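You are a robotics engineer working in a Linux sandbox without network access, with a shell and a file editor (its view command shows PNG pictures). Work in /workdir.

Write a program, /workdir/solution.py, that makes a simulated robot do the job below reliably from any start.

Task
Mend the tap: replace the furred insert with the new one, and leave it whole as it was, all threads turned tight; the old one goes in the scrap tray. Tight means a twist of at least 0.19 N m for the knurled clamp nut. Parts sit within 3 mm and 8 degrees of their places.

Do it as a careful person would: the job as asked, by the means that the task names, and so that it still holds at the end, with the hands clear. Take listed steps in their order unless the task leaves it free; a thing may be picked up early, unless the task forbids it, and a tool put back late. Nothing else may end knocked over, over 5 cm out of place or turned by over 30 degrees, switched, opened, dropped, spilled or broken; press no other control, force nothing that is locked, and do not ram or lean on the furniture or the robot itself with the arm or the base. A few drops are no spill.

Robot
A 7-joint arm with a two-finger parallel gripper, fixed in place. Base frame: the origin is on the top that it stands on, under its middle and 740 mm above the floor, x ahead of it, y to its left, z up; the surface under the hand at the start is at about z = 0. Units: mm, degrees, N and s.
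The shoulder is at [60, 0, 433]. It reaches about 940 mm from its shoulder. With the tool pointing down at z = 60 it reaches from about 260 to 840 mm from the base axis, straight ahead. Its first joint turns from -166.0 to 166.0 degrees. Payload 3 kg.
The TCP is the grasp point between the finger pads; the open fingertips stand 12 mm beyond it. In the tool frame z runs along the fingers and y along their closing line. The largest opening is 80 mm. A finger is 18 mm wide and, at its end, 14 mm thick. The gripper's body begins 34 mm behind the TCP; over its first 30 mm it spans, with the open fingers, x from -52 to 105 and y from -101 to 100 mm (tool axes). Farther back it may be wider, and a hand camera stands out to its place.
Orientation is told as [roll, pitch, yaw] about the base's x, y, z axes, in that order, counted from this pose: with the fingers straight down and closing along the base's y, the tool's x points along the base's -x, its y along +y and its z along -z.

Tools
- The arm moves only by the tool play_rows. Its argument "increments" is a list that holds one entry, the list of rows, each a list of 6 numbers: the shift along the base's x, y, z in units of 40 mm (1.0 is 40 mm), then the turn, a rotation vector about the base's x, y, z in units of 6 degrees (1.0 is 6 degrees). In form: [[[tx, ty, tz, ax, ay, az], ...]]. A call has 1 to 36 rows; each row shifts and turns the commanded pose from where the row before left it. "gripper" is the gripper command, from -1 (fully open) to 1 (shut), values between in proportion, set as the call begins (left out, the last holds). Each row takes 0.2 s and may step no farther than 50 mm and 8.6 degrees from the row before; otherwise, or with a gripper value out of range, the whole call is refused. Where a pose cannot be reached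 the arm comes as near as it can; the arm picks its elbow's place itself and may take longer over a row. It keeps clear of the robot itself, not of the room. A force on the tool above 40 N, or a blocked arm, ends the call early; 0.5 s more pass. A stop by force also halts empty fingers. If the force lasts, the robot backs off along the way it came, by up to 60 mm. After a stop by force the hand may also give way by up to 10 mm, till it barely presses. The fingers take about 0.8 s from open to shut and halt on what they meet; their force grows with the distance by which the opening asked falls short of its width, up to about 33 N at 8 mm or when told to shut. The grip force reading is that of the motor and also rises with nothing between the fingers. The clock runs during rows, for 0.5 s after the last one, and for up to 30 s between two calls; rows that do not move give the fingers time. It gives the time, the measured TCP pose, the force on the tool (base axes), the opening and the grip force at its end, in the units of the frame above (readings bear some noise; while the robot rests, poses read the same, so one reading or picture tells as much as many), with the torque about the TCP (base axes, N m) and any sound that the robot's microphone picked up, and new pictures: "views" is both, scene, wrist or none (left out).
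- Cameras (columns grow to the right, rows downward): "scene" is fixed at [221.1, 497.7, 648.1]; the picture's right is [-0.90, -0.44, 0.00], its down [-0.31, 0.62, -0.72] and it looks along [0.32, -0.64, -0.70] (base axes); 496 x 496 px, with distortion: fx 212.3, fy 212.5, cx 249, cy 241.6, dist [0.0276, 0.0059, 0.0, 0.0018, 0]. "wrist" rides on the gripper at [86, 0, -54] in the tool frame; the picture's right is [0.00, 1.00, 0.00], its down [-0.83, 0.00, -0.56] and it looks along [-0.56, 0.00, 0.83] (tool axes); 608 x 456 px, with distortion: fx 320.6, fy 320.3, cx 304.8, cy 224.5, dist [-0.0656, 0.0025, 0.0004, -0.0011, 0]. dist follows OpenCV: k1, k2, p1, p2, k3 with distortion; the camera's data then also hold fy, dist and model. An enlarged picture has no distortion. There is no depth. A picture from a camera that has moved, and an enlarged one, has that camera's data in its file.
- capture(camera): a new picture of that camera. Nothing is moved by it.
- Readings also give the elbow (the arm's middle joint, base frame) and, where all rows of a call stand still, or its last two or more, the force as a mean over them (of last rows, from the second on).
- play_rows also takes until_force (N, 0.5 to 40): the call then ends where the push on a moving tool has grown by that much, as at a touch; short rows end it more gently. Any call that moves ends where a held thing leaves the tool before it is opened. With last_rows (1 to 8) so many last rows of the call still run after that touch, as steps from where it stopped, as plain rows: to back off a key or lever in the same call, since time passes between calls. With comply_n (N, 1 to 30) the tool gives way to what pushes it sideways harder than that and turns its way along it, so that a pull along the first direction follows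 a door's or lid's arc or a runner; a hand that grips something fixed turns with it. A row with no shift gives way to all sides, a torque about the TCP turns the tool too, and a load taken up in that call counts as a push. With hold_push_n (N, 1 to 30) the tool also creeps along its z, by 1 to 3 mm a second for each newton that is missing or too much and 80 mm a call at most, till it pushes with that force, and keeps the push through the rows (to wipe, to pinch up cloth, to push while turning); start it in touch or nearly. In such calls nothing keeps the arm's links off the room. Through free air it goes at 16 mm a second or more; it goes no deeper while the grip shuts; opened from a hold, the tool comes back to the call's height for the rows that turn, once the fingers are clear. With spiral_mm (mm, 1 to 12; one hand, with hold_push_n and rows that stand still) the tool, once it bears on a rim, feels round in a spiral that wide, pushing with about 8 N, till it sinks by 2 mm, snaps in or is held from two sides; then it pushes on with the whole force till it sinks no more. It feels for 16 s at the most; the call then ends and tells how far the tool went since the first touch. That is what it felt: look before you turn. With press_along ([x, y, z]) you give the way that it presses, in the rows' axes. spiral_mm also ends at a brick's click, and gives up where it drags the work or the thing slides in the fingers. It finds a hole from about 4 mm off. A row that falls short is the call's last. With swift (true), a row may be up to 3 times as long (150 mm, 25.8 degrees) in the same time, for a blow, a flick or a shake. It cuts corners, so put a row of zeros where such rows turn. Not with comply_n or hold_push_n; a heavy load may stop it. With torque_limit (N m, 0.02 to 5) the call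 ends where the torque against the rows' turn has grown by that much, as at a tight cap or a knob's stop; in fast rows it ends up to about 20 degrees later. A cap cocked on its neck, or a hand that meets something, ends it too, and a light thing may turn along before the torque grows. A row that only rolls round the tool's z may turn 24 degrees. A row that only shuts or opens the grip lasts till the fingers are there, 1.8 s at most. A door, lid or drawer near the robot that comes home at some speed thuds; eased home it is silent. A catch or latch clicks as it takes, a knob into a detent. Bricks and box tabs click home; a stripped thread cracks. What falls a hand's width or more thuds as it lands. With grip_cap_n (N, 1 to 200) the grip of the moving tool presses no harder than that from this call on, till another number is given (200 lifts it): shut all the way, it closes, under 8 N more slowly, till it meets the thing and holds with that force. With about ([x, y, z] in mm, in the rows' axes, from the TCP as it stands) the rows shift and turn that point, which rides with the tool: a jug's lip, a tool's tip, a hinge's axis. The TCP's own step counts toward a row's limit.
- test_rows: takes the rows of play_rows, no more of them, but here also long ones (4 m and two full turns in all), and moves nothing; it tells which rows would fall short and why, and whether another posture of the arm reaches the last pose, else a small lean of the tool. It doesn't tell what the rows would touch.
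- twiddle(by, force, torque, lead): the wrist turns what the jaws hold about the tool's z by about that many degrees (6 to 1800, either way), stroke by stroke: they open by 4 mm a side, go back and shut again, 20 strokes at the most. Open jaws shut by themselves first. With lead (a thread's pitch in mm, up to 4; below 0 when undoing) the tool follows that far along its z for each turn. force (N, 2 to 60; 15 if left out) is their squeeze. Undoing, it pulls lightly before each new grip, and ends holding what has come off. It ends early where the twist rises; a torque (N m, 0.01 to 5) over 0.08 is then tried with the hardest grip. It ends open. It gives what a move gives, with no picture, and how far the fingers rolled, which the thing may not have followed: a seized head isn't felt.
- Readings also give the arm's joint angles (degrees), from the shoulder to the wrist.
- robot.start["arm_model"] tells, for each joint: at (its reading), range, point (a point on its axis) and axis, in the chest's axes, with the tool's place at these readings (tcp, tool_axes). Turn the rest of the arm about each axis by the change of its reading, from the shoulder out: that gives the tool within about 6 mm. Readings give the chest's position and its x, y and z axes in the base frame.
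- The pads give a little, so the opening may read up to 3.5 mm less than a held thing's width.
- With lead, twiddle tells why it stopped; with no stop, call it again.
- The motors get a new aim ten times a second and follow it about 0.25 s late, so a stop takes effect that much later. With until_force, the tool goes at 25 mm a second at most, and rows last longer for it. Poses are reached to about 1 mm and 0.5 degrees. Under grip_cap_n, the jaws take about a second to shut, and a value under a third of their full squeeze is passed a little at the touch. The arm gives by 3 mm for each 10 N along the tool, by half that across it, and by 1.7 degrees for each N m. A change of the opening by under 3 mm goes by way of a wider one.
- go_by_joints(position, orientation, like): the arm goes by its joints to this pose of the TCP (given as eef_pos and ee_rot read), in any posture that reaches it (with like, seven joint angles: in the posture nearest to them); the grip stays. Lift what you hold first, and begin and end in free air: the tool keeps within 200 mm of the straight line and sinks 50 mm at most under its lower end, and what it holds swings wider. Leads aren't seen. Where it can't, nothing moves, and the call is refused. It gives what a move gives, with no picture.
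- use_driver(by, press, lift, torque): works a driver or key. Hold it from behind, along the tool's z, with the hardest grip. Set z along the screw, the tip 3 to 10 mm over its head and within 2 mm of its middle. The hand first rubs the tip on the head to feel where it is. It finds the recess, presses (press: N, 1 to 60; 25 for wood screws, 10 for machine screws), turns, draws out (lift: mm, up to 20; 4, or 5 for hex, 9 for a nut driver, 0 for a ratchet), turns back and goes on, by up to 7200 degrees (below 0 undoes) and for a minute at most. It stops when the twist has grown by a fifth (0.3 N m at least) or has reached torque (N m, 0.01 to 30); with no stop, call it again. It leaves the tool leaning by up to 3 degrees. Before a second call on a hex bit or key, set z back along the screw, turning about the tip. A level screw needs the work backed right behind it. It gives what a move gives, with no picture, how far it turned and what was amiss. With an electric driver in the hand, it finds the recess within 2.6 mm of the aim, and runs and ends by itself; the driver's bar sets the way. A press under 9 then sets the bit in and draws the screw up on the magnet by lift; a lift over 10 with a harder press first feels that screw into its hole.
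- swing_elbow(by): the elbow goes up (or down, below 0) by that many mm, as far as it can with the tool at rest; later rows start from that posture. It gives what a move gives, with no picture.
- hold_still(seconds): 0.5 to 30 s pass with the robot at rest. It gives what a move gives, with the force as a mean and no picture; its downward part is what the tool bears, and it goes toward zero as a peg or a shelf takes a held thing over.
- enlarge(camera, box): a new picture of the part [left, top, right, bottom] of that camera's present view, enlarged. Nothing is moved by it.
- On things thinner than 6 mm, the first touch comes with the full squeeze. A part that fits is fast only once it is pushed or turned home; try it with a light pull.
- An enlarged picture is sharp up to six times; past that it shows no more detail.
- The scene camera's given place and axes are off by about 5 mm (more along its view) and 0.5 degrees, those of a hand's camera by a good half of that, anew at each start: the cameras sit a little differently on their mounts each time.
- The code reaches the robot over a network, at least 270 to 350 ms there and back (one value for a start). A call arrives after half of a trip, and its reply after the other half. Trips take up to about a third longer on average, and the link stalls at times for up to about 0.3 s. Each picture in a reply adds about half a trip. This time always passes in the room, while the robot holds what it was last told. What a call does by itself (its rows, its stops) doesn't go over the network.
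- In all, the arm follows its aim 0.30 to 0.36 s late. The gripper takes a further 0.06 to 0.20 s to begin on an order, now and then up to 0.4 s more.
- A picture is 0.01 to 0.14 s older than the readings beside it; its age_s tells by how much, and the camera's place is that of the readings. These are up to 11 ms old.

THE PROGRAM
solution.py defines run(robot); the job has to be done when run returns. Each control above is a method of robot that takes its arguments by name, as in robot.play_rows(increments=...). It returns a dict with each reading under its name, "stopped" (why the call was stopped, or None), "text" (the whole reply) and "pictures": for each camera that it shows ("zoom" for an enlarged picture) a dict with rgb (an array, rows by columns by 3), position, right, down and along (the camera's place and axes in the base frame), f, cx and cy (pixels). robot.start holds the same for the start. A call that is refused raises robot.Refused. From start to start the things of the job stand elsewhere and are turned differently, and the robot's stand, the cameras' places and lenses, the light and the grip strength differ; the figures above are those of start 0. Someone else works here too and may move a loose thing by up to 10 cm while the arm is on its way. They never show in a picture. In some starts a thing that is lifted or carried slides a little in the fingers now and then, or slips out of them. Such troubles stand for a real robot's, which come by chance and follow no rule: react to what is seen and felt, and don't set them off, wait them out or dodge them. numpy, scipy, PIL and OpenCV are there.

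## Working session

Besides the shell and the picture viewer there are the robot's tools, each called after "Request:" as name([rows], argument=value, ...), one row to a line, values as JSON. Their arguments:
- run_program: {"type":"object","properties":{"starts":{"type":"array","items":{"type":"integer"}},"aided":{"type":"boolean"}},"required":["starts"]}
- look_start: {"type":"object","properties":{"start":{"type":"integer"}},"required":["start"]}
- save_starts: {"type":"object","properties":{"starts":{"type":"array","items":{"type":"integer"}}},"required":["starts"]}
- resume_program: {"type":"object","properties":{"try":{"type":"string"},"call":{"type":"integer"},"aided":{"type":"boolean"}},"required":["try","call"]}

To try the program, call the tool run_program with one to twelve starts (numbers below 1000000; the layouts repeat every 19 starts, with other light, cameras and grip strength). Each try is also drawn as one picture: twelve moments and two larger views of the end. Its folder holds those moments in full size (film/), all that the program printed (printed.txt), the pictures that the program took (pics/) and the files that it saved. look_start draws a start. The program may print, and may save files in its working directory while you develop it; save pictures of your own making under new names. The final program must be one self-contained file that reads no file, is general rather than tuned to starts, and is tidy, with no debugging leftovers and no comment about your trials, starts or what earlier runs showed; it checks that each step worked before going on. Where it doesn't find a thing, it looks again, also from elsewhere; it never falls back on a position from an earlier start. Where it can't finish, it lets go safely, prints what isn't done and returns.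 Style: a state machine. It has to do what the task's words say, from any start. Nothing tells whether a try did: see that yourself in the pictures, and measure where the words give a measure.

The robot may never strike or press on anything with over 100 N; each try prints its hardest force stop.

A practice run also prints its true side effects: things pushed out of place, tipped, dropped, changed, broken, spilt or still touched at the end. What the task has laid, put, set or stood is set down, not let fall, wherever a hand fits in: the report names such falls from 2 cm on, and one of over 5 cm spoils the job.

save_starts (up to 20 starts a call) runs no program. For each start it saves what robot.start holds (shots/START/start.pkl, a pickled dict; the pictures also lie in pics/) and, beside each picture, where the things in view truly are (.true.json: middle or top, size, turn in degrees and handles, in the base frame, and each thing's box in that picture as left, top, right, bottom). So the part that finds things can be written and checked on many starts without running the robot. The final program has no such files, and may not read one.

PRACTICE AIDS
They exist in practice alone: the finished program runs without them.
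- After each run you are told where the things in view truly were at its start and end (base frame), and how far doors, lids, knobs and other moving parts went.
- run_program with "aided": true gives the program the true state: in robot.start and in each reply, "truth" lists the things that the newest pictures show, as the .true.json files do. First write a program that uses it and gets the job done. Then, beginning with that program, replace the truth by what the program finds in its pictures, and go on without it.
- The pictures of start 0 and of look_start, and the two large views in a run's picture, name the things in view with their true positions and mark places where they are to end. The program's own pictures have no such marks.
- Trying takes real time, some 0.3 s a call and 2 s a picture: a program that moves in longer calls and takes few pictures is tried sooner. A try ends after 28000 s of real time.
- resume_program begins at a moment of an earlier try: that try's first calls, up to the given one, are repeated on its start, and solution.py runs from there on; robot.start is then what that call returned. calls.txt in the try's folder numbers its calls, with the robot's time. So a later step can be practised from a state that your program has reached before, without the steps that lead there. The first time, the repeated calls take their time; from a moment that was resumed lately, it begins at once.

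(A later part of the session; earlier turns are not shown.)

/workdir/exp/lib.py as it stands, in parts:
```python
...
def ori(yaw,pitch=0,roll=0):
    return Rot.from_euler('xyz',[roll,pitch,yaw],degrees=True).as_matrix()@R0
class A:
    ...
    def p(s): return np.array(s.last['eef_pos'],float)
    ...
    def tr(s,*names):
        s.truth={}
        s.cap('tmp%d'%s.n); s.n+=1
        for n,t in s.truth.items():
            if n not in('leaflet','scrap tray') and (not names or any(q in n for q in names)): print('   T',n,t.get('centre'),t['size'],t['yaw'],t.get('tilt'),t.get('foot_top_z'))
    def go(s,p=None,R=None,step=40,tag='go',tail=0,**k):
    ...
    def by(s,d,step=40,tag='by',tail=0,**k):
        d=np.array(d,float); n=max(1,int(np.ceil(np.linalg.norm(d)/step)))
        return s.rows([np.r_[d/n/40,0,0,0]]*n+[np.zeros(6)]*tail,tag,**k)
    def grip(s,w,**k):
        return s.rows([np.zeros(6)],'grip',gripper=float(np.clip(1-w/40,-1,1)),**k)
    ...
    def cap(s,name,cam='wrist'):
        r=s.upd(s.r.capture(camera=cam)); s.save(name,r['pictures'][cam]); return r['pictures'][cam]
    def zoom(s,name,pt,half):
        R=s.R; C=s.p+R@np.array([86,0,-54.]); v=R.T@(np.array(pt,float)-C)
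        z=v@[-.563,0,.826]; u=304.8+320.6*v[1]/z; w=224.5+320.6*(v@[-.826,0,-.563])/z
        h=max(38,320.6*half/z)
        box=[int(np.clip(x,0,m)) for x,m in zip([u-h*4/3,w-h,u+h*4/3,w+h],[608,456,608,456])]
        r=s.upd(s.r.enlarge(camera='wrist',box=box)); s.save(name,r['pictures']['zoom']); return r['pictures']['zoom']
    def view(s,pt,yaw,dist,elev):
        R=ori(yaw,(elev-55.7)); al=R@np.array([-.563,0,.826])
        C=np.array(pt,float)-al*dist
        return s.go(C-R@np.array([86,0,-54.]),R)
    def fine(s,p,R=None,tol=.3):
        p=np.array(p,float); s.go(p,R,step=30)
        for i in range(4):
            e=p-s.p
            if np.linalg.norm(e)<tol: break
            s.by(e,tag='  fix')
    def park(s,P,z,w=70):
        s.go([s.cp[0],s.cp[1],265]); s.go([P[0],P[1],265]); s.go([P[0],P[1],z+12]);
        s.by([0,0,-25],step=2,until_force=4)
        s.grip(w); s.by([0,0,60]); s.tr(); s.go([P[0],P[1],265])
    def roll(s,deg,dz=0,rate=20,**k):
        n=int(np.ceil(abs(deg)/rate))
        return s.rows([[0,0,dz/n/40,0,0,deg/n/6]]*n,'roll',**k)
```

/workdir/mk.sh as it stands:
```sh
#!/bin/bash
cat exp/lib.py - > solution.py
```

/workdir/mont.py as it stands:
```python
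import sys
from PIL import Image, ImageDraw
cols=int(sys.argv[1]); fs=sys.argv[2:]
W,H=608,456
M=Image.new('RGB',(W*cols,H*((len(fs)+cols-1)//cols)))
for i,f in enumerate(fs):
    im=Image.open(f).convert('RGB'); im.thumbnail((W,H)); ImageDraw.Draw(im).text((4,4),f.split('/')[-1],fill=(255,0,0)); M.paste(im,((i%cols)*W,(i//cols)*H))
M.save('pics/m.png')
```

View /workdir/pics/m.png

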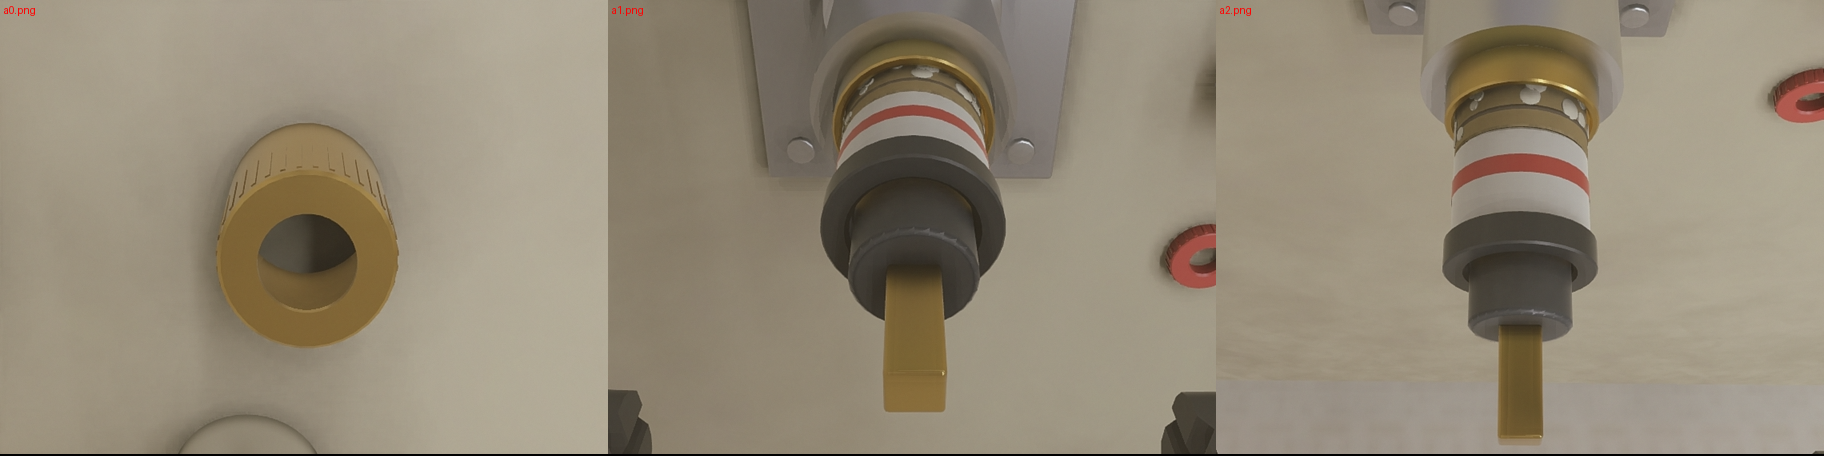

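```bash
cd /workdir; ./mk.sh <<'E'
def run(robot):
    a=A(robot)
    T=np.array([570,-78,0.])
    a.fine(T+[0,0,157],ori(0))
    a.grip(0)
    a.by([0,0,10],step=1,until_force=10)
    a.by([0,0,20],step=6)
    a.cap('a0')
    a.tr('cart','press','furr')
    a.park([480,190],47,60)
    a.zoom('a1',[480,190,40],60)
    a.go(T+[0,0,265]); a.go(T+[0,0,160]); a.tr('cart','press','furr'); a.zoom('a2',T+[0,0,105],30)
    a.fine(T+[0,0,113],ori(0))
    a.grip(0)
    a.by([0,0,14],step=1,until_force=10)
    a.by([0,0,20],step=6)
    a.cap('a3')
    a.park([440,60],25,60)
    a.go(T+[0,0,265]); a.go(T+[0,0,150]); a.zoom('a4',T+[0,0,95],30)
    a.go(T+[0,0,180]);a.view(T+[0,0,92],0,170,80);a.zoom('a5',T+[0,0,92],25)
    a.go(T+[0,0,210],ori(0))
E
```

```text
(no output)
```

Request:
resume_program(try="runs/011_start2", call=153, aided=true)

```text
start 2: the program ran to its end; ended at 479 s after 46 calls; force stops 0; side effects: none; picture: runs/012_start2/film.png
truly, at the start (base frame, mm): new insert middle [335.0, 77.0, 14.0], turned -111.0 degrees; tap shroud middle [570.0, -78.0, 121.0], turned 180.0 degrees; heat stop ring middle [570.0, -78.0, 160.0], turned -180.0 degrees; tap lever middle [533.0, -78.0, 176.0], turned 180.0 degrees; scrap tray top [260.0, -108.0, 4.0], turned 180.0 degrees
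truly, at the end (base frame, mm): new insert middle [335.0, 77.0, 14.0], turned -111.0 degrees; tap cartridge middle [479.0, 190.0, 36.0], turned 180.0 degrees; pressure ring middle [479.0, 190.0, 28.0], turned -180.0 degrees; tap shroud middle [680.0, 170.0, 33.0], turned 180.0 degrees; heat stop ring middle [689.0, 58.0, 4.0], turned 180.0 degrees; tap lever middle [561.0, 60.0, 11.0], turned 180.0 degrees; knurled clamp nut middle [580.0, 190.0, 28.0], turned -44.0 degrees; furred insert middle [440.0, 60.0, 14.0], turned 179.0 degrees; scrap tray top [260.0, -108.0, 4.0], turned 180.0 degrees; leaflet middle [327.0, -308.0, 133.0], turned 177.0 degrees; scrap tray middle [260.0, -108.0, 13.0], turned 180.0 degrees
69.4, -77.9, 126.3] r [-0.2, 0.1, -0.2] F [-0.3, 1.1, 0.9] M [0.03, 0.0, 0.01] w 33.6 ff 45.0 j7 13.9  []
by t 454.1 p [570.0, -77.9, 146.6] r [-0.2, 0.1, -0.1] F [-0.6, -0.2, -0.3] M [0.0, 0.0, 0.03] w 33.6 ff 44.5 j7 12.1  []
go t 456.4 p [569.3, -77.8, 266.2] r [-0.2, 0.1, -0.1] F [-0.2, 0.2, 0.7] M [0.0, -0.02, -0.03] w 33.6 ff 44.8 j7 -0.5  []
go t 458.4 p [437.1, 59.2, 264.8] r [-0.2, 0.1, -0.2] F [0.1, -0.2, -0.2] M [0.01, 0.0, 0.0] w 33.6 ff 44.8 j7 -4.3  []
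go t 460.6 p [439.7, 60.7, 36.5] r [-0.2, 0.1, -0.2] F [0.0, 0.0, -0.2] M [0.02, 0.0, 0.01] w 33.1 ff 44.5 j7 61.3  []
by t 463.3 p [439.4, 60.2, 25.0] r [-0.2, 0.1, -0.1] F [-0.1, 1.2, 0.4] M [0.02, -0.03, -0.02] w 33.1 ff 44.1 j7 62.5 STOP ["stopped in row 9: the force on the tool changed by as much as was asked; the commanded pose now lies on the row's line, as far along as the tool got"]
grip t 464.8 p [439.4, 59.0, 24.7] r [-0.2, 0.1, -0.1] F [-0.4, 0.3, -0.2] M [-0.03, -0.02, -0.03] w 60.2 ff 0.1 j7 62.5  ['mean force: [-0.05, -0.04, -0.01]']
by t 466.2 p [439.5, 58.6, 85.5] r [-0.2, 0.1, -0.1] F [0.3, -0.4, -0.1] M [0.0, 0.0, 0.03] w 60.2 ff 0.0 j7 51.8  []
   T new insert [335.0, 77.0, 14.0] [35.0, 35.0, 28.0] -111.0 0 [0.0, 28.0]
   T tap cartridge [479.0, 190.0, 36.0] [35.0, 35.0, 72.0] 180.0 0 [0.0, 72.0]
   T pressure ring [479.0, 190.0, 28.0] [38.0, 38.0, 8.0] -180.0 0 [24.0, 32.0]
   T tap shroud [680.0, 170.0, 33.0] [56.0, 56.0, 66.0] 180.0 0 [0.0, 66.0]
   T heat stop ring [689.0, 58.0, 4.0] [33.0, 33.0, 8.0] 180.0 0 [0.0, 8.0]
   T tap lever [561.0, 60.0, 11.0] [111.0, 38.0, 26.0] 180.0 7 [-9.0, 30.0]
   T knurled clamp nut [580.0, 190.0, 28.0] [48.0, 48.0, 56.0] -44.0 0 [0.0, 56.0]
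   T furred insert [440.0, 60.0, 14.0] [35.0, 35.0, 28.0] 179.0 0 [0.0, 28.0]
go t 469.0 p [440.6, 59.3, 266.4] r [-0.2, 0.0, -0.1] F [0.1, -0.4, -0.4] M [0.02, 0.01, 0.02] w 60.2 ff 0.1 j7 -6.2  []
go t 471.0 p [571.2, -77.3, 265.7] r [-0.2, 0.2, -0.1] F [-0.3, -0.6, 0.3] M [0.01, -0.02, 0.03] w 60.2 ff 0.2 j7 2.1  []
go t 472.5 p [571.0, -77.5, 148.3] r [-0.2, 0.2, -0.2] F [-0.5, -0.5, 0.3] M [-0.02, 0.06, 0.01] w 60.2 ff 0.0 j7 15.9  []
go t 474.4 p [570.8, -78.2, 179.9] r [-0.2, 0.1, -0.1] F [0.9, -0.2, -0.3] M [-0.02, 0.0, 0.02] w 60.2 ff 0.0 j7 12.5  []
go t 476.2 p [596.9, -79.6, 174.2] r [0.2, 24.2, -0.1] F [-0.1, -0.7, 0.3] M [-0.05, -0.03, 0.01] w 60.2 ff 0.1 j7 8.5  []
go t 478.7 p [568.8, -78.4, 209.5] r [0.2, -0.3, 0.0] F [-0.5, 0.3, -1.0] M [-0.03, -0.02, 0.0] w 60.2 ff 0.1 j7 8.5  []
```

```bash
cd /workdir; grep -E '^(by|grip)' runs/012_start2/printed.txt | cut -c1-130 | head -9; python3 mont.py 3 runs/012_start2/a?.png; tail -1 runs/012_start2/calls.txt
```

```text
grip t 414.4 p [569.3, -77.6, 156.7] r [0.2, -0.1, 0.4] F [-0.2, 0.3, -0.2] M [0.01, 0.04, -0.04] w 23.6 ff 44.6 j7 9.2  ['mean fo
by t 417.4 p [570.2, -77.8, 166.9] r [0.2, -0.1, 0.4] F [-0.1, 0.5, 0.0] M [0.01, -0.01, 0.02] w 23.6 ff 45.0 j7 8.3  []
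by t 419.2 p [569.0, -77.8, 186.7] r [0.2, -0.1, 0.4] F [-0.3, 0.2, -0.4] M [0.04, 0.01, -0.04] w 23.6 ff 44.9 j7 6.3  []
by t 429.4 p [478.6, 189.8, 46.7] r [0.2, -0.1, 0.4] F [0.2, -0.6, -0.6] M [0.03, -0.01, 0.0] w 23.6 ff 45.3 j7 63.9 STOP ["stoppe
grip t 431.0 p [478.5, 189.8, 46.7] r [0.2, -0.1, 0.4] F [-0.3, 0.4, -0.4] M [0.01, 0.03, 0.02] w 59.7 ff 0.1 j7 63.9  ['mean forc
by t 432.4 p [479.9, 188.8, 106.1] r [0.2, -0.2, 0.4] F [0.4, 0.2, 0.2] M [0.0, -0.02, -0.01] w 59.7 ff 0.0 j7 56.5  []
grip t 448.5 p [569.5, -78.1, 112.9] r [-0.2, 0.1, -0.2] F [-0.6, -0.2, 0.6] M [-0.01, 0.01, 0.01] w 33.6 ff 45.0 j7 15.0  ['mean 
by t 452.3 p [569.4, -77.9, 126.3] r [-0.2, 0.1, -0.2] F [-0.3, 1.1, 0.9] M [0.03, 0.0, 0.01] w 33.6 ff 45.0 j7 13.9  []
by t 454.1 p [570.0, -77.9, 146.6] r [-0.2, 0.1, -0.1] F [-0.6, -0.2, -0.3] M [0.0, 0.0, 0.03] w 33.6 ff 44.5 j7 12.1  []
199 478.7 s play_rows
```

View /workdir/pics/m.png

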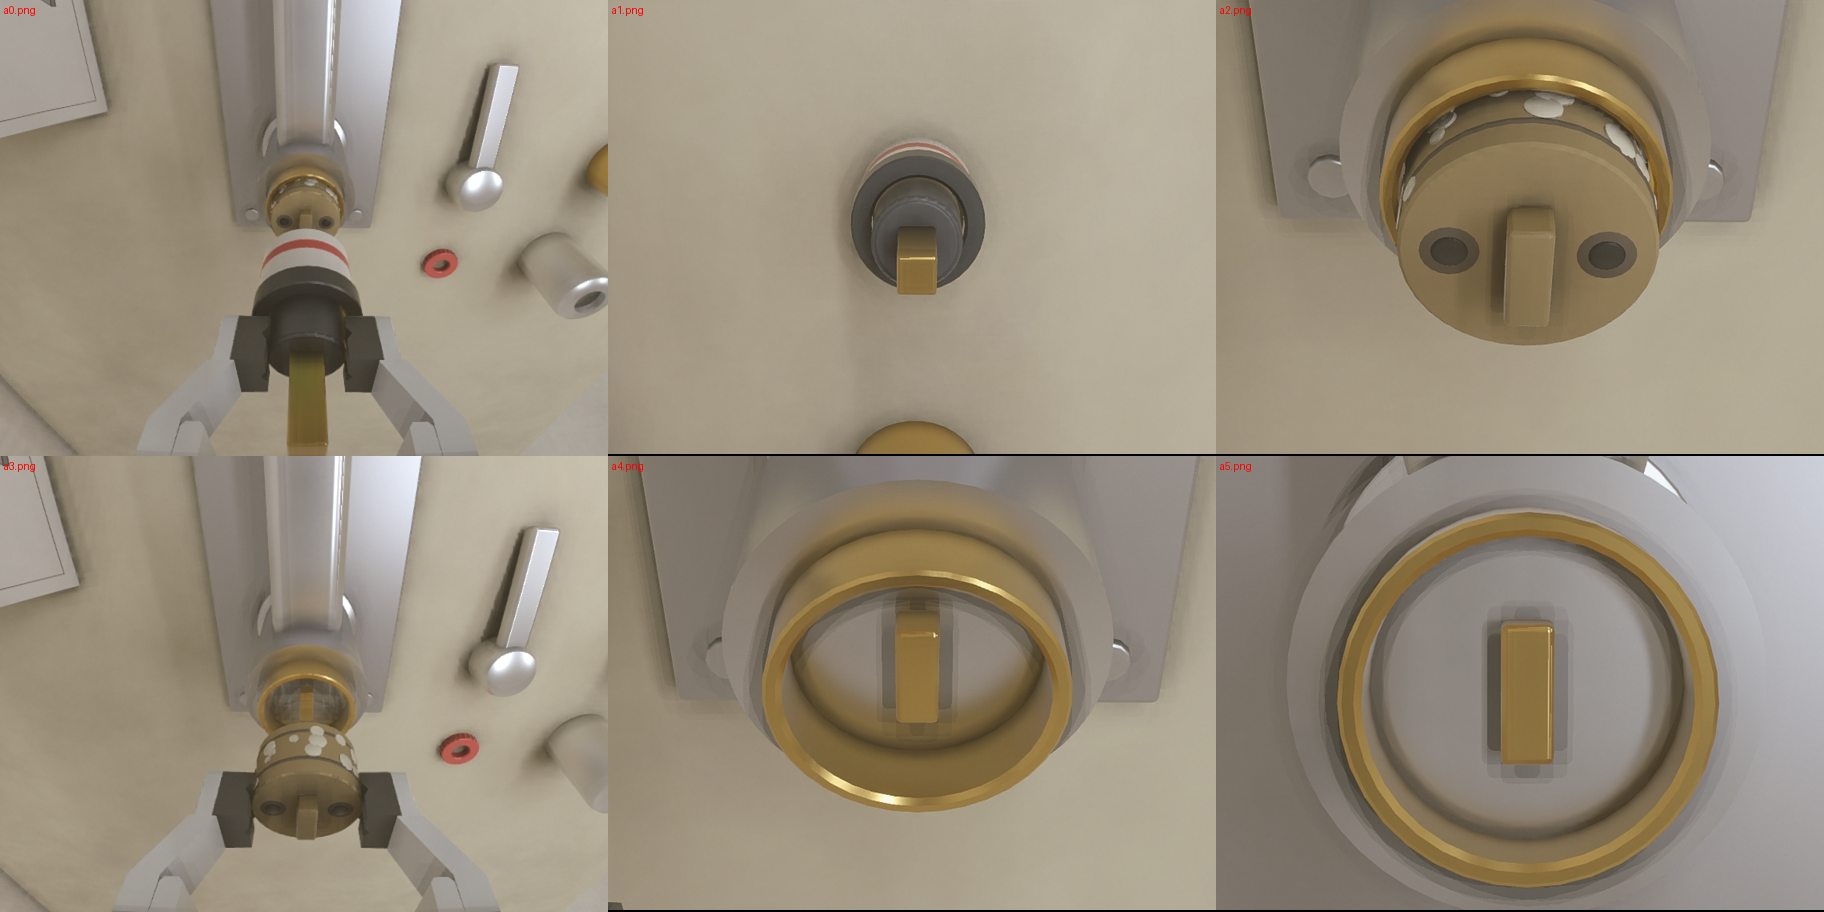

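```bash
cd /workdir; cat >> exp/lib.py <<'E'
    def fetch(s,P,z,yaw,w=70):
        s.go([s.cp[0],s.cp[1],265]); s.go([P[0],P[1],265],ori(yaw),gripper=1-w/40); s.go([P[0],P[1],z+50]); s.fine([P[0],P[1],z]); s.grip(0); s.by([0,0,20],step=5); s.go([P[0],P[1],265])
E
./mk.sh <<'E'
def run(robot):
    a=A(robot)
    T=np.array([570,-78,0.])
    a.fetch([335,77],25,69,60)
    a.go(T+[0,0,265],ori(0)); a.go(T+[0,0,150]); a.fine(T+[0,0,128]); a.tr('new')
    a.by([0,0,-20],step=1,until_force=5); a.tr('new')
    a.grip(60);a.by([0,0,40]); a.tr('new')
    a.fetch([479,190],47,0,60)
    a.go(T+[0,0,265],ori(0)); a.go(T+[0,0,180]); a.fine(T+[0,0,168]); a.tr('new','cart')
    a.by([0,0,-16],step=1,until_force=5); a.tr('new','cart')
    a.grip(60);a.by([0,0,60]); a.tr('new','cart','press')
    a.fetch([580,190],54,0,80)
    a.go(T+[0,0,265],ori(0)); a.fine(T+[0,0,242]); a.tr('nut')
    a.by([0,0,-100],step=3,until_force=5); a.tr('nut','cart','press')
E
```

```text
(no output)
```

Request:
resume_program(try="runs/012_start2", call=199, aided=true)

```text
start 2: the program ran to its end; ended at 590 s after 68 calls; force stops 0; side effects: ut tap nut is still touched; picture: runs/013_start2/film.png
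truly, at the start (base frame, mm): new insert middle [335.0, 77.0, 14.0], turned -111.0 degrees; tap shroud middle [570.0, -78.0, 121.0], turned 180.0 degrees; heat stop ring middle [570.0, -78.0, 160.0], turned -180.0 degrees; tap lever middle [533.0, -78.0, 176.0], turned 180.0 degrees; scrap tray top [260.0, -108.0, 4.0], turned 180.0 degrees
truly, at the end (base frame, mm): tap cartridge middle [571.0, -79.0, 146.0], turned -180.0 degrees; pressure ring middle [570.0, -78.0, 138.0], turned -179.0 degrees; tap shroud middle [680.0, 170.0, 33.0], turned 180.0 degrees; heat stop ring middle [689.0, 58.0, 4.0], turned 180.0 degrees; tap lever middle [561.0, 60.0, 11.0], turned 180.0 degrees; knurled clamp nut middle [570.0, -78.0, 122.0], turned -44.0 degrees; furred insert middle [440.0, 60.0, 14.0], turned 179.0 degrees; scrap tray top [260.0, -108.0, 4.0], turned 180.0 degrees; leaflet middle [327.0, -308.0, 133.0], turned 177.0 degrees; scrap tray middle [260.0, -108.0, 13.0], turned 180.0 degrees
, 189.4, 102.7] r [-0.1, -0.2, 0.1] F [1.1, 0.3, -0.6] M [0.01, 0.0, 0.04] w 79.6 ff 0.1 j7 -19.7  []
go t 561.6 p [579.8, 188.3, 52.8] r [-0.1, -0.2, 0.1] F [0.0, 0.0, -0.3] M [0.05, 0.01, -0.01] w 79.6 ff 0.0 j7 -22.2  []
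  fix t 562.8 p [579.7, 190.5, 54.0] r [-0.1, -0.2, 0.1] F [0.7, 0.0, 0.0] M [0.01, 0.03, 0.02] w 79.6 ff 0.1 j7 -21.9  []
  fix t 563.9 p [580.7, 190.5, 53.9] r [-0.1, -0.2, 0.1] F [0.1, 0.1, 0.4] M [-0.05, -0.01, 0.0] w 79.6 ff 0.0 j7 -21.8  []
  fix t 565.1 p [579.6, 190.4, 53.9] r [-0.1, -0.2, 0.1] F [-0.4, -0.6, -0.5] M [0.01, 0.0, -0.05] w 79.6 ff 0.1 j7 -21.9  []
  fix t 566.3 p [579.7, 190.6, 55.0] r [-0.1, -0.2, 0.1] F [0.4, -0.3, -0.3] M [-0.01, 0.02, 0.0] w 79.6 ff 0.1 j7 -21.9  []
grip t 568.5 p [579.8, 190.3, 54.9] r [0.0, -0.2, 0.1] F [-0.3, 0.5, -0.8] M [0.01, -0.03, 0.0] w 47.6 ff 45.7 j7 -22.0  ['mean force: [0.12, 0.13, 0.12]']
by t 570.3 p [580.3, 190.2, 75.6] r [0.0, -0.2, 0.1] F [-0.2, 0.1, -1.3] M [0.02, 0.01, 0.02] w 47.6 ff 45.5 j7 -21.0  []
go t 572.2 p [580.0, 191.8, 265.6] r [0.0, -0.2, 0.1] F [0.6, 0.5, -1.8] M [0.04, 0.01, 0.0] w 47.6 ff 45.0 j7 -8.3  []
go t 574.6 p [570.8, -78.4, 263.3] r [0.0, -0.2, 0.1] F [-0.2, -0.6, -2.4] M [0.02, -0.03, 0.0] w 47.6 ff 45.0 j7 -36.8  []
go t 575.8 p [570.8, -77.5, 241.1] r [-0.1, -0.2, 0.1] F [0.2, -0.7, -2.0] M [0.02, -0.01, 0.0] w 47.6 ff 44.7 j7 -38.8  []
  fix t 576.9 p [569.8, -78.5, 241.8] r [0.0, -0.2, 0.1] F [0.7, -0.4, -1.8] M [-0.03, 0.0, -0.03] w 47.6 ff 44.5 j7 -38.8  []
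  fix t 578.1 p [569.9, -78.5, 241.9] r [0.0, -0.2, 0.1] F [-0.5, -0.3, -1.9] M [-0.01, -0.02, -0.03] w 47.6 ff 45.3 j7 -38.8  []
  fix t 579.2 p [569.7, -77.2, 242.3] r [0.0, -0.2, 0.1] F [0.1, 0.3, -2.7] M [-0.02, -0.01, -0.01] w 47.6 ff 44.5 j7 -38.7  []
  fix t 580.4 p [570.5, -78.3, 242.6] r [0.0, -0.2, 0.1] F [-0.1, 0.1, -0.6] M [0.04, -0.04, 0.01] w 47.6 ff 45.3 j7 -38.7  []
   T knurled clamp nut [571.0, -78.0, 216.0] [48.0, 48.0, 56.0] -44.0 0 [188.0, 244.0]
by t 588.8 p [569.9, -77.9, 149.0] r [0.2, -0.2, 0.1] F [-1.3, 3.1, -0.6] M [-0.23, -0.02, 0.01] w 47.6 ff 44.7 j7 -47.8 STOP ["stopped in row 34: the force on the tool changed by as much as was asked; the commanded pose now lies on the row's line, as far along as the tool got"]
   T tap cartridge [571.0, -79.0, 146.0] [35.0, 35.0, 72.0] -180.0 0 [110.0, 182.0]
   T pressure ring [570.0, -78.0, 138.0] [38.0, 38.0, 8.0] -179.0 0 [134.0, 142.0]
   T knurled clamp nut [570.0, -78.0, 122.0] [48.0, 48.0, 56.0] -44.0 0 [94.0, 150.0]
```

```bash
cd /workdir; grep -E '^(by|grip|   T)' runs/013_start2/printed.txt | cut -c1-130 ; tail -1 runs/013_start2/calls.txt
```

```text
grip t 493.8 p [335.3, 76.6, 24.7] r [-0.2, 0.2, 68.9] F [-0.9, 0.3, 0.2] M [0.0, -0.02, 0.01] w 33.7 ff 45.1 j7 -136.3  ['mean fo
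by t 495.5 p [334.9, 75.6, 45.2] r [-0.2, 0.2, 68.8] F [-0.6, 0.2, -0.3] M [0.01, -0.01, 0.0] w 33.7 ff 45.3 j7 -134.6  []
   T new insert [571.0, -78.0, 117.0] [35.0, 35.0, 28.0] -180.0 0 [103.0, 131.0]
by t 513.5 p [570.4, -77.7, 112.7] r [-0.1, -0.1, -0.2] F [-1.1, -0.1, 0.9] M [-0.02, 0.04, 0.0] w 33.7 ff 44.7 j7 -50.5 STOP ["st
   T new insert [570.0, -78.0, 102.0] [35.0, 35.0, 28.0] -180.0 0 [88.0, 116.0]
grip t 515.9 p [570.4, -77.7, 112.6] r [0.0, -0.1, -0.2] F [0.5, 0.5, -0.3] M [-0.02, 0.0, 0.0] w 59.3 ff 0.2 j7 -50.6  ['mean for
by t 517.0 p [567.3, -76.3, 153.2] r [0.0, -0.1, -0.2] F [-0.9, -0.8, -0.2] M [-0.01, -0.02, -0.01] w 59.3 ff 0.1 j7 -47.6  []
   T new insert [570.0, -78.0, 102.0] [35.0, 35.0, 28.0] -180.0 0 [88.0, 116.0]
grip t 531.5 p [479.4, 189.9, 46.7] r [0.0, 0.2, 0.1] F [-0.2, -0.7, 0.1] M [-0.01, 0.0, -0.01] w 23.4 ff 45.0 j7 -29.8  ['mean fo
by t 533.3 p [479.3, 190.8, 67.7] r [-0.1, 0.2, 0.2] F [-0.5, -0.4, 0.2] M [0.01, 0.02, 0.02] w 23.4 ff 45.0 j7 -27.7  []
   T new insert [570.0, -78.0, 102.0] [35.0, 35.0, 28.0] -180.0 0 [88.0, 116.0]
   T tap cartridge [570.0, -79.0, 158.0] [35.0, 35.0, 72.0] -180.0 0 [122.0, 194.0]
by t 550.1 p [571.2, -79.0, 156.9] r [0.0, 0.2, 0.1] F [-0.5, 0.9, -0.3] M [0.02, 0.01, -0.02] w 23.4 ff 45.0 j7 -46.4 STOP ["stop
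   T new insert [570.0, -79.0, 102.0] [35.0, 35.0, 28.0] -180.0 0 [88.0, 116.0]
   T tap cartridge [571.0, -79.0, 146.0] [35.0, 35.0, 72.0] -180.0 0 [110.0, 182.0]
grip t 552.5 p [571.2, -79.0, 156.9] r [0.0, 0.2, 0.1] F [-0.1, 0.9, -1.4] M [0.03, 0.02, 0.0] w 59.6 ff 0.1 j7 -46.4  ['mean forc
by t 553.8 p [570.3, -78.9, 216.0] r [0.0, 0.2, 0.1] F [0.0, 0.7, 0.3] M [-0.03, 0.0, 0.02] w 59.6 ff 0.0 j7 -41.4  []
   T new insert [570.0, -79.0, 102.0] [35.0, 35.0, 28.0] -180.0 0 [88.0, 116.0]
   T tap cartridge [571.0, -79.0, 146.0] [35.0, 35.0, 72.0] -180.0 0 [110.0, 182.0]
   T pressure ring [570.0, -79.0, 138.0] [38.0, 38.0, 8.0] -180.0 0 [134.0, 142.0]
grip t 568.5 p [579.8, 190.3, 54.9] r [0.0, -0.2, 0.1] F [-0.3, 0.5, -0.8] M [0.01, -0.03, 0.0] w 47.6 ff 45.7 j7 -22.0  ['mean fo
by t 570.3 p [580.3, 190.2, 75.6] r [0.0, -0.2, 0.1] F [-0.2, 0.1, -1.3] M [0.02, 0.01, 0.02] w 47.6 ff 45.5 j7 -21.0  []
   T knurled clamp nut [571.0, -78.0, 216.0] [48.0, 48.0, 56.0] -44.0 0 [188.0, 244.0]
by t 588.8 p [569.9, -77.9, 149.0] r [0.2, -0.2, 0.1] F [-1.3, 3.1, -0.6] M [-0.23, -0.02, 0.01] w 47.6 ff 44.7 j7 -47.8 STOP ["st
   T tap cartridge [571.0, -79.0, 146.0] [35.0, 35.0, 72.0] -180.0 0 [110.0, 182.0]
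   T pressure ring [570.0, -78.0, 138.0] [38.0, 38.0, 8.0] -179.0 0 [134.0, 142.0]
   T knurled clamp nut [570.0, -78.0, 122.0] [48.0, 48.0, 56.0] -44.0 0 [94.0, 150.0]
267 589.2 s capture
```

```bash
cd /workdir; ./mk.sh <<'E'
def run(robot):
    a=A(robot)
    T=np.array([570,-78,0.])
    for i in range(8):
        a.grip(62)
        a.roll(100-a.yaw)
        a.fine(T+[0,0,151],ori(100),tol=.7)
        a.grip(0)
        a.by([0,0,-1])
        r=a.roll(-220,-1.2,rate=12,torque_limit=.25)
        a.tr('nut')
        if r['stopped']: break
    a.by([0,0,0],tail=2)
    for i in range(4):
        a.roll(-3,rate=1); a.tr('nut')
    a.grip(70); a.tr('nut','cart','press','new')
E
```

```text
(no output)
```

Request:
resume_program(try="runs/013_start2", call=267, aided=true)

```text
start 2: the program ran to its end; ended at 684 s after 52 calls; force stops 0; side effects: none; picture: runs/014_start2/film.png
truly, at the start (base frame, mm): new insert middle [335.0, 77.0, 14.0], turned -111.0 degrees; tap shroud middle [570.0, -78.0, 121.0], turned 180.0 degrees; heat stop ring middle [570.0, -78.0, 160.0], turned -180.0 degrees; tap lever middle [533.0, -78.0, 176.0], turned 180.0 degrees; scrap tray top [260.0, -108.0, 4.0], turned 180.0 degrees
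truly, at the end (base frame, mm): tap cartridge middle [570.0, -79.0, 146.0], turned -180.0 degrees; pressure ring middle [570.0, -79.0, 138.0], turned -179.0 degrees; tap shroud middle [680.0, 170.0, 33.0], turned 180.0 degrees; heat stop ring middle [689.0, 58.0, 4.0], turned 180.0 degrees; tap lever middle [561.0, 60.0, 11.0], turned 180.0 degrees; knurled clamp nut middle [570.0, -78.0, 117.0], turned -45.0 degrees; furred insert middle [440.0, 60.0, 14.0], turned 179.0 degrees; scrap tray top [260.0, -108.0, 4.0], turned 180.0 degrees; leaflet middle [327.0, -308.0, 133.0], turned 177.0 degrees; scrap tray middle [260.0, -108.0, 13.0], turned 180.0 degrees
mean force: [-0.08, -0.26, 0.33]']
roll t 660.3 p [571.0, -77.6, 150.1] r [0.0, 0.3, 100.6] F [0.3, 0.1, 0.2] M [-0.02, -0.02, 0.02] w 62.4 ff 0.0 j7 -147.5  []
go t 661.4 p [570.7, -79.5, 148.1] r [0.0, 0.3, 99.8] F [-0.6, 0.3, 0.3] M [-0.01, 0.03, -0.05] w 62.4 ff 0.1 j7 -147.2  []
  fix t 662.6 p [569.7, -78.3, 151.2] r [-0.1, 0.3, 99.8] F [-0.5, 0.4, -0.4] M [0.06, 0.01, 0.01] w 62.4 ff 0.1 j7 -146.9  []
grip t 664.6 p [570.0, -78.4, 151.2] r [0.0, 0.3, 99.8] F [-0.7, 0.5, 0.1] M [-0.02, -0.01, 0.03] w 47.3 ff 44.5 j7 -146.8  ['mean force: [0.27, -0.13, 0.08]']
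by t 665.7 p [570.0, -78.4, 151.2] r [-0.1, 0.3, 99.8] F [2.2, -0.4, 2.6] M [0.0, 0.08, 0.0] w 47.3 ff 44.5 j7 -146.9  []
roll t 670.2 p [570.1, -77.3, 150.3] r [0.0, 0.2, -92.3] F [0.0, 0.8, 0.9] M [-0.01, -0.05, -0.27] w 47.5 ff 45.4 j7 37.2 STOP ['stopped in row 19: the torque grew by the amount asked; the commanded pose is now the measured one']
   T knurled clamp nut [570.0, -78.0, 117.0] [48.0, 48.0, 56.0] -35.0 0 [89.0, 145.0]
by t 672.6 p [570.1, -77.3, 150.3] r [0.0, 0.2, -92.2] F [0.7, 2.9, 0.7] M [0.03, -0.05, -0.29] w 47.5 ff 44.7 j7 37.1  ['mean force: [-0.16, 2.31, -0.15]']
roll t 674.2 p [570.2, -77.3, 150.3] r [0.0, 0.2, -94.2] F [0.8, 0.3, -0.4] M [0.02, 0.03, 0.3] w 47.5 ff 45.0 j7 39.1  []
   T knurled clamp nut [570.0, -78.0, 117.0] [48.0, 48.0, 56.0] -37.0 0 [89.0, 145.0]
roll t 676.6 p [570.2, -77.3, 150.2] r [0.0, 0.3, -97.2] F [-0.5, 2.7, -0.1] M [0.0, -0.04, 0.32] w 47.5 ff 45.2 j7 42.0  []
   T knurled clamp nut [570.0, -78.0, 117.0] [48.0, 48.0, 56.0] -40.0 0 [89.0, 145.0]
roll t 679.0 p [570.2, -77.3, 150.2] r [0.0, 0.3, -100.1] F [0.4, 1.3, 0.8] M [0.02, -0.05, 0.38] w 47.5 ff 45.3 j7 44.8  []
   T knurled clamp nut [570.0, -78.0, 117.0] [48.0, 48.0, 56.0] -43.0 0 [89.0, 145.0]
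roll t 681.4 p [570.2, -77.3, 150.2] r [0.0, 0.4, -102.8] F [-0.2, -0.2, 0.4] M [0.01, 0.01, 0.69] w 47.3 ff 45.3 j7 47.4  []
   T knurled clamp nut [570.0, -78.0, 117.0] [48.0, 48.0, 56.0] -45.0 0 [89.0, 145.0]
grip t 683.6 p [570.2, -77.3, 150.2] r [0.0, 0.4, -103.9] F [-0.8, -0.5, 0.0] M [0.0, -0.01, 0.0] w 70.5 ff 0.1 j7 48.5  ['mean force: [-0.02, 0.02, 0.01]']
   T new insert [570.0, -78.0, 102.0] [35.0, 35.0, 28.0] -180.0 0 [88.0, 116.0]
   T tap cartridge [570.0, -79.0, 146.0] [35.0, 35.0, 72.0] -180.0 0 [110.0, 182.0]
   T pressure ring [570.0, -79.0, 138.0] [38.0, 38.0, 8.0] -179.0 0 [134.0, 142.0]
   T knurled clamp nut [570.0, -78.0, 117.0] [48.0, 48.0, 56.0] -45.0 0 [89.0, 145.0]
```

```bash
cd /workdir; grep -E '^(by|roll|   T)' runs/014_start2/printed.txt | cut -c1-230 ; tail -1 runs/014_start2/calls.txt
```

```text
roll t 592.8 p [570.2, -78.9, 149.3] r [0.1, -0.1, 100.3] F [0.8, 0.8, -1.1] M [0.01, -0.02, 0.0] w 61.5 ff 0.0 j7 -143.5  []
by t 598.5 p [570.1, -77.7, 150.6] r [-0.4, 0.0, 99.8] F [-0.7, 0.2, 3.5] M [0.0, 0.01, 0.0] w 47.1 ff 44.8 j7 -143.4  []
roll t 603.3 p [569.9, -78.1, 149.5] r [-0.3, 0.0, -120.2] F [-1.0, 0.2, 4.6] M [0.02, 0.0, 0.05] w 47.1 ff 44.6 j7 65.4  []
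   T knurled clamp nut [570.0, -78.0, 121.0] [48.0, 48.0, 56.0] 96.0 0 [93.0, 149.0]
roll t 609.4 p [569.9, -78.3, 147.9] r [0.0, 0.4, 100.4] F [0.1, 0.9, -0.7] M [-0.04, 0.0, -0.01] w 62.7 ff 0.1 j7 -145.0  []
by t 615.0 p [570.0, -78.1, 150.9] r [-0.1, 0.2, 100.1] F [-1.2, 0.3, 3.5] M [0.08, 0.03, 0.0] w 47.7 ff 44.6 j7 -144.6  []
roll t 619.7 p [570.0, -77.9, 150.0] r [-0.1, 0.2, -120.2] F [-3.2, 2.5, 6.1] M [-0.04, 0.03, 0.02] w 47.7 ff 44.7 j7 65.0  []
   T knurled clamp nut [570.0, -78.0, 120.0] [48.0, 48.0, 56.0] -125.0 0 [92.0, 148.0]
roll t 626.1 p [570.2, -79.1, 148.0] r [-0.2, 0.2, 100.5] F [0.6, 0.0, -0.7] M [-0.02, -0.01, -0.05] w 61.6 ff 0.1 j7 -146.6  []
by t 631.7 p [570.0, -77.9, 150.8] r [-0.1, 0.1, 100.1] F [-0.9, 0.0, 2.4] M [0.01, 0.03, 0.03] w 47.7 ff 45.2 j7 -145.8  []
roll t 636.5 p [569.9, -78.2, 150.0] r [-0.1, 0.1, -120.1] F [-3.2, -0.6, 5.4] M [0.02, 0.06, -0.04] w 47.7 ff 44.5 j7 64.8  []
   T knurled clamp nut [570.0, -78.0, 119.0] [48.0, 48.0, 56.0] 15.0 0 [91.0, 147.0]
roll t 642.6 p [569.3, -78.5, 148.2] r [0.0, 0.3, 100.3] F [0.1, 0.5, 0.6] M [-0.03, -0.01, -0.02] w 61.8 ff 0.0 j7 -146.7  []
by t 649.5 p [569.9, -77.7, 151.1] r [0.0, 0.3, 99.9] F [1.2, -0.2, 0.4] M [-0.03, -0.02, -0.03] w 47.7 ff 45.1 j7 -145.9  []
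roll t 654.4 p [569.8, -78.3, 150.2] r [0.0, 0.2, -120.3] F [-1.0, -3.6, 2.4] M [0.0, 0.01, 0.01] w 47.7 ff 44.6 j7 64.7  []
   T knurled clamp nut [570.0, -78.0, 118.0] [48.0, 48.0, 56.0] 155.0 0 [90.0, 146.0]
roll t 660.3 p [571.0, -77.6, 150.1] r [0.0, 0.3, 100.6] F [0.3, 0.1, 0.2] M [-0.02, -0.02, 0.02] w 62.4 ff 0.0 j7 -147.5  []
by t 665.7 p [570.0, -78.4, 151.2] r [-0.1, 0.3, 99.8] F [2.2, -0.4, 2.6] M [0.0, 0.08, 0.0] w 47.3 ff 44.5 j7 -146.9  []
roll t 670.2 p [570.1, -77.3, 150.3] r [0.0, 0.2, -92.3] F [0.0, 0.8, 0.9] M [-0.01, -0.05, -0.27] w 47.5 ff 45.4 j7 37.2 STOP ['stopped in row 19: the torque grew by the amount asked; the commanded pose is now the measured one']
   T knurled clamp nut [570.0, -78.0, 117.0] [48.0, 48.0, 56.0] -35.0 0 [89.0, 145.0]
by t 672.6 p [570.1, -77.3, 150.3] r [0.0, 0.2, -92.2] F [0.7, 2.9, 0.7] M [0.03, -0.05, -0.29] w 47.5 ff 44.7 j7 37.1  ['mean force: [-0.16, 2.31, -0.15]']
roll t 674.2 p [570.2, -77.3, 150.3] r [0.0, 0.2, -94.2] F [0.8, 0.3, -0.4] M [0.02, 0.03, 0.3] w 47.5 ff 45.0 j7 39.1  []
   T knurled clamp nut [570.0, -78.0, 117.0] [48.0, 48.0, 56.0] -37.0 0 [89.0, 145.0]
roll t 676.6 p [570.2, -77.3, 150.2] r [0.0, 0.3, -97.2] F [-0.5, 2.7, -0.1] M [0.0, -0.04, 0.32] w 47.5 ff 45.2 j7 42.0  []
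   T knurled clamp nut [570.0, -78.0, 117.0] [48.0, 48.0, 56.0] -40.0 0 [89.0, 145.0]
roll t 679.0 p [570.2, -77.3, 150.2] r [0.0, 0.3, -100.1] F [0.4, 1.3, 0.8] M [0.02, -0.05, 0.38] w 47.5 ff 45.3 j7 44.8  []
   T knurled clamp nut [570.0, -78.0, 117.0] [48.0, 48.0, 56.0] -43.0 0 [89.0, 145.0]
roll t 681.4 p [570.2, -77.3, 150.2] r [0.0, 0.4, -102.8] F [-0.2, -0.2, 0.4] M [0.01, 0.01, 0.69] w 47.3 ff 45.3 j7 47.4  []
   T knurled clamp nut [570.0, -78.0, 117.0] [48.0, 48.0, 56.0] -45.0 0 [89.0, 145.0]
   T new insert [570.0, -78.0, 102.0] [35.0, 35.0, 28.0] -180.0 0 [88.0, 116.0]
   T tap cartridge [570.0, -79.0, 146.0] [35.0, 35.0, 72.0] -180.0 0 [110.0, 182.0]
   T pressure ring [570.0, -79.0, 138.0] [38.0, 38.0, 8.0] -179.0 0 [134.0, 142.0]
   T knurled clamp nut [570.0, -78.0, 117.0] [48.0, 48.0, 56.0] -45.0 0 [89.0, 145.0]
319 684.0 s capture
```

```bash
cd /workdir; ./mk.sh <<'E'
def run(robot):
    a=A(robot)
    T=np.array([570,-78,0.])
    a.by([0,0,60]); a.go(None,ori(0))
    a.fetch([680,170],63,0,80)
    a.go(T+[0,0,265],ori(0)); a.fine(T+[0,0,250],tol=.6); a.tr('shr')
    a.by([0,0,-102],step=3,until_force=5); a.tr('shr')
    a.grip(80);a.by([0,0,60])
    a.fetch([689,58],13.5,0,60)
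    a.go(T+[0,0,265],ori(0)); a.fine(T+[0,0,200],tol=.6); a.tr('heat')
    a.by([0,0,-36],step=2,until_force=5); a.tr('heat')
    a.grip(60);a.by([0,0,60])
    a.go([598,60,265]);a.go([598,60,60]); a.tr('lever')
    a.fine([597.5,60,17],ori(0,-7),tol=.6); a.grip(0); a.by([0,0,20],step=5); a.go([598,60,265],ori(0)); a.tr('lever')
    a.go(T+[0,0,265]); 
    for off in([0,0],[1,0],[2,0],[3,0],[0,1],[0,2],[-1.5,0]):
        print('OFF',off)
        a.fine(T+[*off,201],ori(0),tol=.5); a.tr('lever')
        a.by([0,0,-24],step=1.5,until_force=6); a.tr('lever','cart')
        a.by([0,0,201-a.p[2]],step=4)
E
```

```text
(no output)
```

Request:
resume_program(try="runs/014_start2", call=319, aided=true)

```text
start 2: the program ran to its end; ended at 843 s after 102 calls; force stops 0; side effects: ut tap lever is still touched; picture: runs/015_start2/film.png
truly, at the start (base frame, mm): new insert middle [335.0, 77.0, 14.0], turned -111.0 degrees; tap shroud middle [570.0, -78.0, 121.0], turned 180.0 degrees; heat stop ring middle [570.0, -78.0, 160.0], turned -180.0 degrees; tap lever middle [533.0, -78.0, 176.0], turned 180.0 degrees; scrap tray top [260.0, -108.0, 4.0], turned 180.0 degrees
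truly, at the end (base frame, mm): tap shroud middle [570.0, -78.0, 121.0], turned 180.0 degrees; heat stop ring middle [572.0, -78.0, 160.0], turned 179.0 degrees; tap lever middle [531.0, -77.0, 199.0], turned 180.0 degrees; furred insert middle [440.0, 60.0, 14.0], turned 179.0 degrees; scrap tray top [260.0, -108.0, 4.0], turned 180.0 degrees; leaflet middle [327.0, -308.0, 133.0], turned 177.0 degrees; scrap tray middle [260.0, -108.0, 13.0], turned 180.0 degrees
, -0.02] w 37.6 ff 45.1 j7 -46.8  []
  fix t 821.9 p [570.1, -77.2, 200.9] r [-0.1, 0.3, 0.2] F [-0.2, 0.0, -1.1] M [0.02, -0.01, -0.03] w 37.6 ff 45.4 j7 -46.7  []
   T tap lever [533.0, -77.0, 199.0] [111.0, 38.0, 26.0] 180.0 0 [186.0, 212.0]
by t 824.9 p [570.0, -76.9, 196.6] r [-0.1, 0.3, 0.2] F [-0.2, -0.1, 1.0] M [-0.02, -0.03, -0.01] w 37.6 ff 44.5 j7 -47.0 STOP ["stopped in row 7: the force on the tool changed by as much as was asked; the commanded pose now lies on the row's line, as far along as the tool got"]
   T tap lever [533.0, -77.0, 195.0] [111.0, 38.0, 26.0] 180.0 0 [182.0, 208.0]
by t 827.2 p [568.9, -76.8, 200.9] r [-0.1, 0.3, 0.2] F [0.6, -0.1, -2.3] M [0.0, -0.01, 0.0] w 37.6 ff 45.0 j7 -46.7  []
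OFF [0, 2]
go t 828.3 p [568.8, -75.6, 200.6] r [0.4, -0.3, 0.2] F [0.1, 0.3, -1.4] M [0.01, -0.04, 0.0] w 37.6 ff 45.0 j7 -47.4  []
  fix t 829.5 p [569.8, -75.9, 201.3] r [0.3, -0.3, 0.2] F [-0.1, 0.0, -1.6] M [-0.01, -0.05, 0.02] w 37.6 ff 45.1 j7 -47.3  []
   T tap lever [533.0, -76.0, 199.0] [111.0, 38.0, 26.0] 180.0 1 [186.0, 212.0]
by t 832.4 p [570.3, -76.2, 196.9] r [0.3, -0.2, 0.2] F [0.5, 0.0, 1.2] M [0.0, -0.02, 0.01] w 37.6 ff 44.9 j7 -47.6 STOP ["stopped in row 6: the force on the tool changed by as much as was asked; the commanded pose now lies on the row's line, as far along as the tool got"]
   T tap lever [533.0, -76.0, 195.0] [111.0, 38.0, 26.0] 180.0 1 [181.0, 208.0]
by t 834.6 p [571.4, -76.2, 200.8] r [0.3, -0.3, 0.2] F [0.3, 0.6, -1.0] M [0.04, -0.06, 0.02] w 37.6 ff 44.7 j7 -47.3  []
OFF [-1.5, 0]
go t 835.8 p [569.6, -77.7, 200.9] r [0.0, 0.1, -0.2] F [-0.3, 0.9, -1.6] M [-0.03, -0.04, -0.02] w 37.6 ff 45.2 j7 -46.6  []
  fix t 837.0 p [568.5, -78.7, 201.4] r [0.0, 0.1, -0.2] F [-0.2, 0.0, -1.7] M [0.0, 0.0, -0.04] w 37.6 ff 45.3 j7 -46.7  []
  fix t 838.1 p [568.7, -77.6, 200.9] r [0.0, 0.2, -0.2] F [0.5, 0.1, -2.6] M [-0.05, -0.02, 0.01] w 37.6 ff 45.0 j7 -46.6  []
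   T tap lever [531.0, -77.0, 199.0] [111.0, 38.0, 26.0] 180.0 0 [186.0, 212.0]
by t 841.0 p [569.0, -77.8, 196.7] r [0.0, 0.1, -0.2] F [0.4, 0.4, 1.2] M [0.01, -0.05, -0.03] w 37.6 ff 45.3 j7 -46.9 STOP ["stopped in row 6: the force on the tool changed by as much as was asked; the commanded pose now lies on the row's line, as far along as the tool got"]
   T tap lever [532.0, -77.0, 195.0] [111.0, 38.0, 26.0] 180.0 0 [182.0, 208.0]
by t 843.2 p [567.9, -77.4, 200.9] r [0.0, 0.2, -0.2] F [-0.3, 0.3, -2.4] M [0.02, -0.04, -0.01] w 37.6 ff 45.0 j7 -46.7  []
```

```bash
cd /workdir; grep -E '^(OFF|by.*STOP|   T)' runs/015_start2/printed.txt | cut -c1-130 ; tail -1 runs/015_start2/calls.txt
```

```text
   T tap shroud [570.0, -78.0, 220.0] [56.0, 56.0, 66.0] 180.0 0 [187.0, 253.0]
by t 718.8 p [570.5, -78.1, 150.8] r [0.1, 0.0, 0.0] F [0.0, -0.3, -0.6] M [-0.01, 0.0, -0.01] w 55.1 ff 44.6 j7 -51.4 STOP ["stop
   T tap shroud [570.0, -78.0, 121.0] [56.0, 56.0, 66.0] 180.0 0 [88.0, 154.0]
   T heat stop ring [571.0, -78.0, 191.0] [33.0, 33.0, 8.0] 180.0 0 [187.0, 195.0]
by t 748.3 p [570.0, -78.5, 169.4] r [0.1, 0.0, 0.0] F [-0.2, -0.5, 0.8] M [0.0, 0.01, 0.0] w 31.9 ff 44.9 j7 -50.0 STOP ["stopped
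   T heat stop ring [571.0, -79.0, 160.0] [33.0, 33.0, 8.0] 180.0 0 [156.0, 164.0]
   T tap lever [561.0, 60.0, 11.0] [111.0, 38.0, 26.0] 180.0 7 [-9.0, 30.0]
   T tap lever [560.0, 59.0, 261.0] [111.0, 38.0, 26.0] 180.0 0 [248.0, 274.0]
OFF [0, 0]
   T tap lever [532.0, -77.0, 198.0] [111.0, 38.0, 26.0] 180.0 0 [185.0, 211.0]
by t 778.3 p [569.5, -77.6, 196.1] r [-0.2, -0.1, 0.2] F [1.3, -0.3, -0.9] M [-0.01, -0.04, -0.01] w 37.6 ff 45.2 j7 -47.2 STOP ["
   T tap lever [532.0, -77.0, 194.0] [111.0, 38.0, 26.0] 180.0 0 [181.0, 207.0]
OFF [1, 0]
   T tap lever [534.0, -77.0, 199.0] [111.0, 38.0, 26.0] 180.0 0 [186.0, 212.0]
   T tap lever [534.0, -78.0, 177.0] [111.0, 38.0, 26.0] 179.0 0 [164.0, 190.0]
OFF [2, 0]
   T tap lever [535.0, -78.0, 198.0] [111.0, 38.0, 26.0] 179.0 0 [185.0, 211.0]
   T tap lever [535.0, -77.0, 177.0] [111.0, 38.0, 26.0] 179.0 0 [164.0, 190.0]
OFF [3, 0]
   T tap lever [536.0, -78.0, 199.0] [111.0, 38.0, 26.0] 179.0 0 [186.0, 212.0]
by t 815.3 p [571.8, -78.8, 179.0] r [-0.1, -0.1, -0.3] F [-2.1, -0.2, 0.0] M [-0.01, 0.0, 0.02] w 37.6 ff 44.3 j7 -48.2 STOP ["st
   T tap lever [535.0, -79.0, 177.0] [111.0, 38.0, 26.0] 179.0 0 [164.0, 190.0]
OFF [0, 1]
   T tap lever [533.0, -77.0, 199.0] [111.0, 38.0, 26.0] 180.0 0 [186.0, 212.0]
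by t 824.9 p [570.0, -76.9, 196.6] r [-0.1, 0.3, 0.2] F [-0.2, -0.1, 1.0] M [-0.02, -0.03, -0.01] w 37.6 ff 44.5 j7 -47.0 STOP ["s
   T tap lever [533.0, -77.0, 195.0] [111.0, 38.0, 26.0] 180.0 0 [182.0, 208.0]
OFF [0, 2]
   T tap lever [533.0, -76.0, 199.0] [111.0, 38.0, 26.0] 180.0 1 [186.0, 212.0]
by t 832.4 p [570.3, -76.2, 196.9] r [0.3, -0.2, 0.2] F [0.5, 0.0, 1.2] M [0.0, -0.02, 0.01] w 37.6 ff 44.9 j7 -47.6 STOP ["stoppe
   T tap lever [533.0, -76.0, 195.0] [111.0, 38.0, 26.0] 180.0 1 [181.0, 208.0]
OFF [-1.5, 0]
   T tap lever [531.0, -77.0, 199.0] [111.0, 38.0, 26.0] 180.0 0 [186.0, 212.0]
by t 841.0 p [569.0, -77.8, 196.7] r [0.0, 0.1, -0.2] F [0.4, 0.4, 1.2] M [0.01, -0.05, -0.03] w 37.6 ff 45.3 j7 -46.9 STOP ["stop
   T tap lever [532.0, -77.0, 195.0] [111.0, 38.0, 26.0] 180.0 0 [182.0, 208.0]
421 843.2 s play_rows
```

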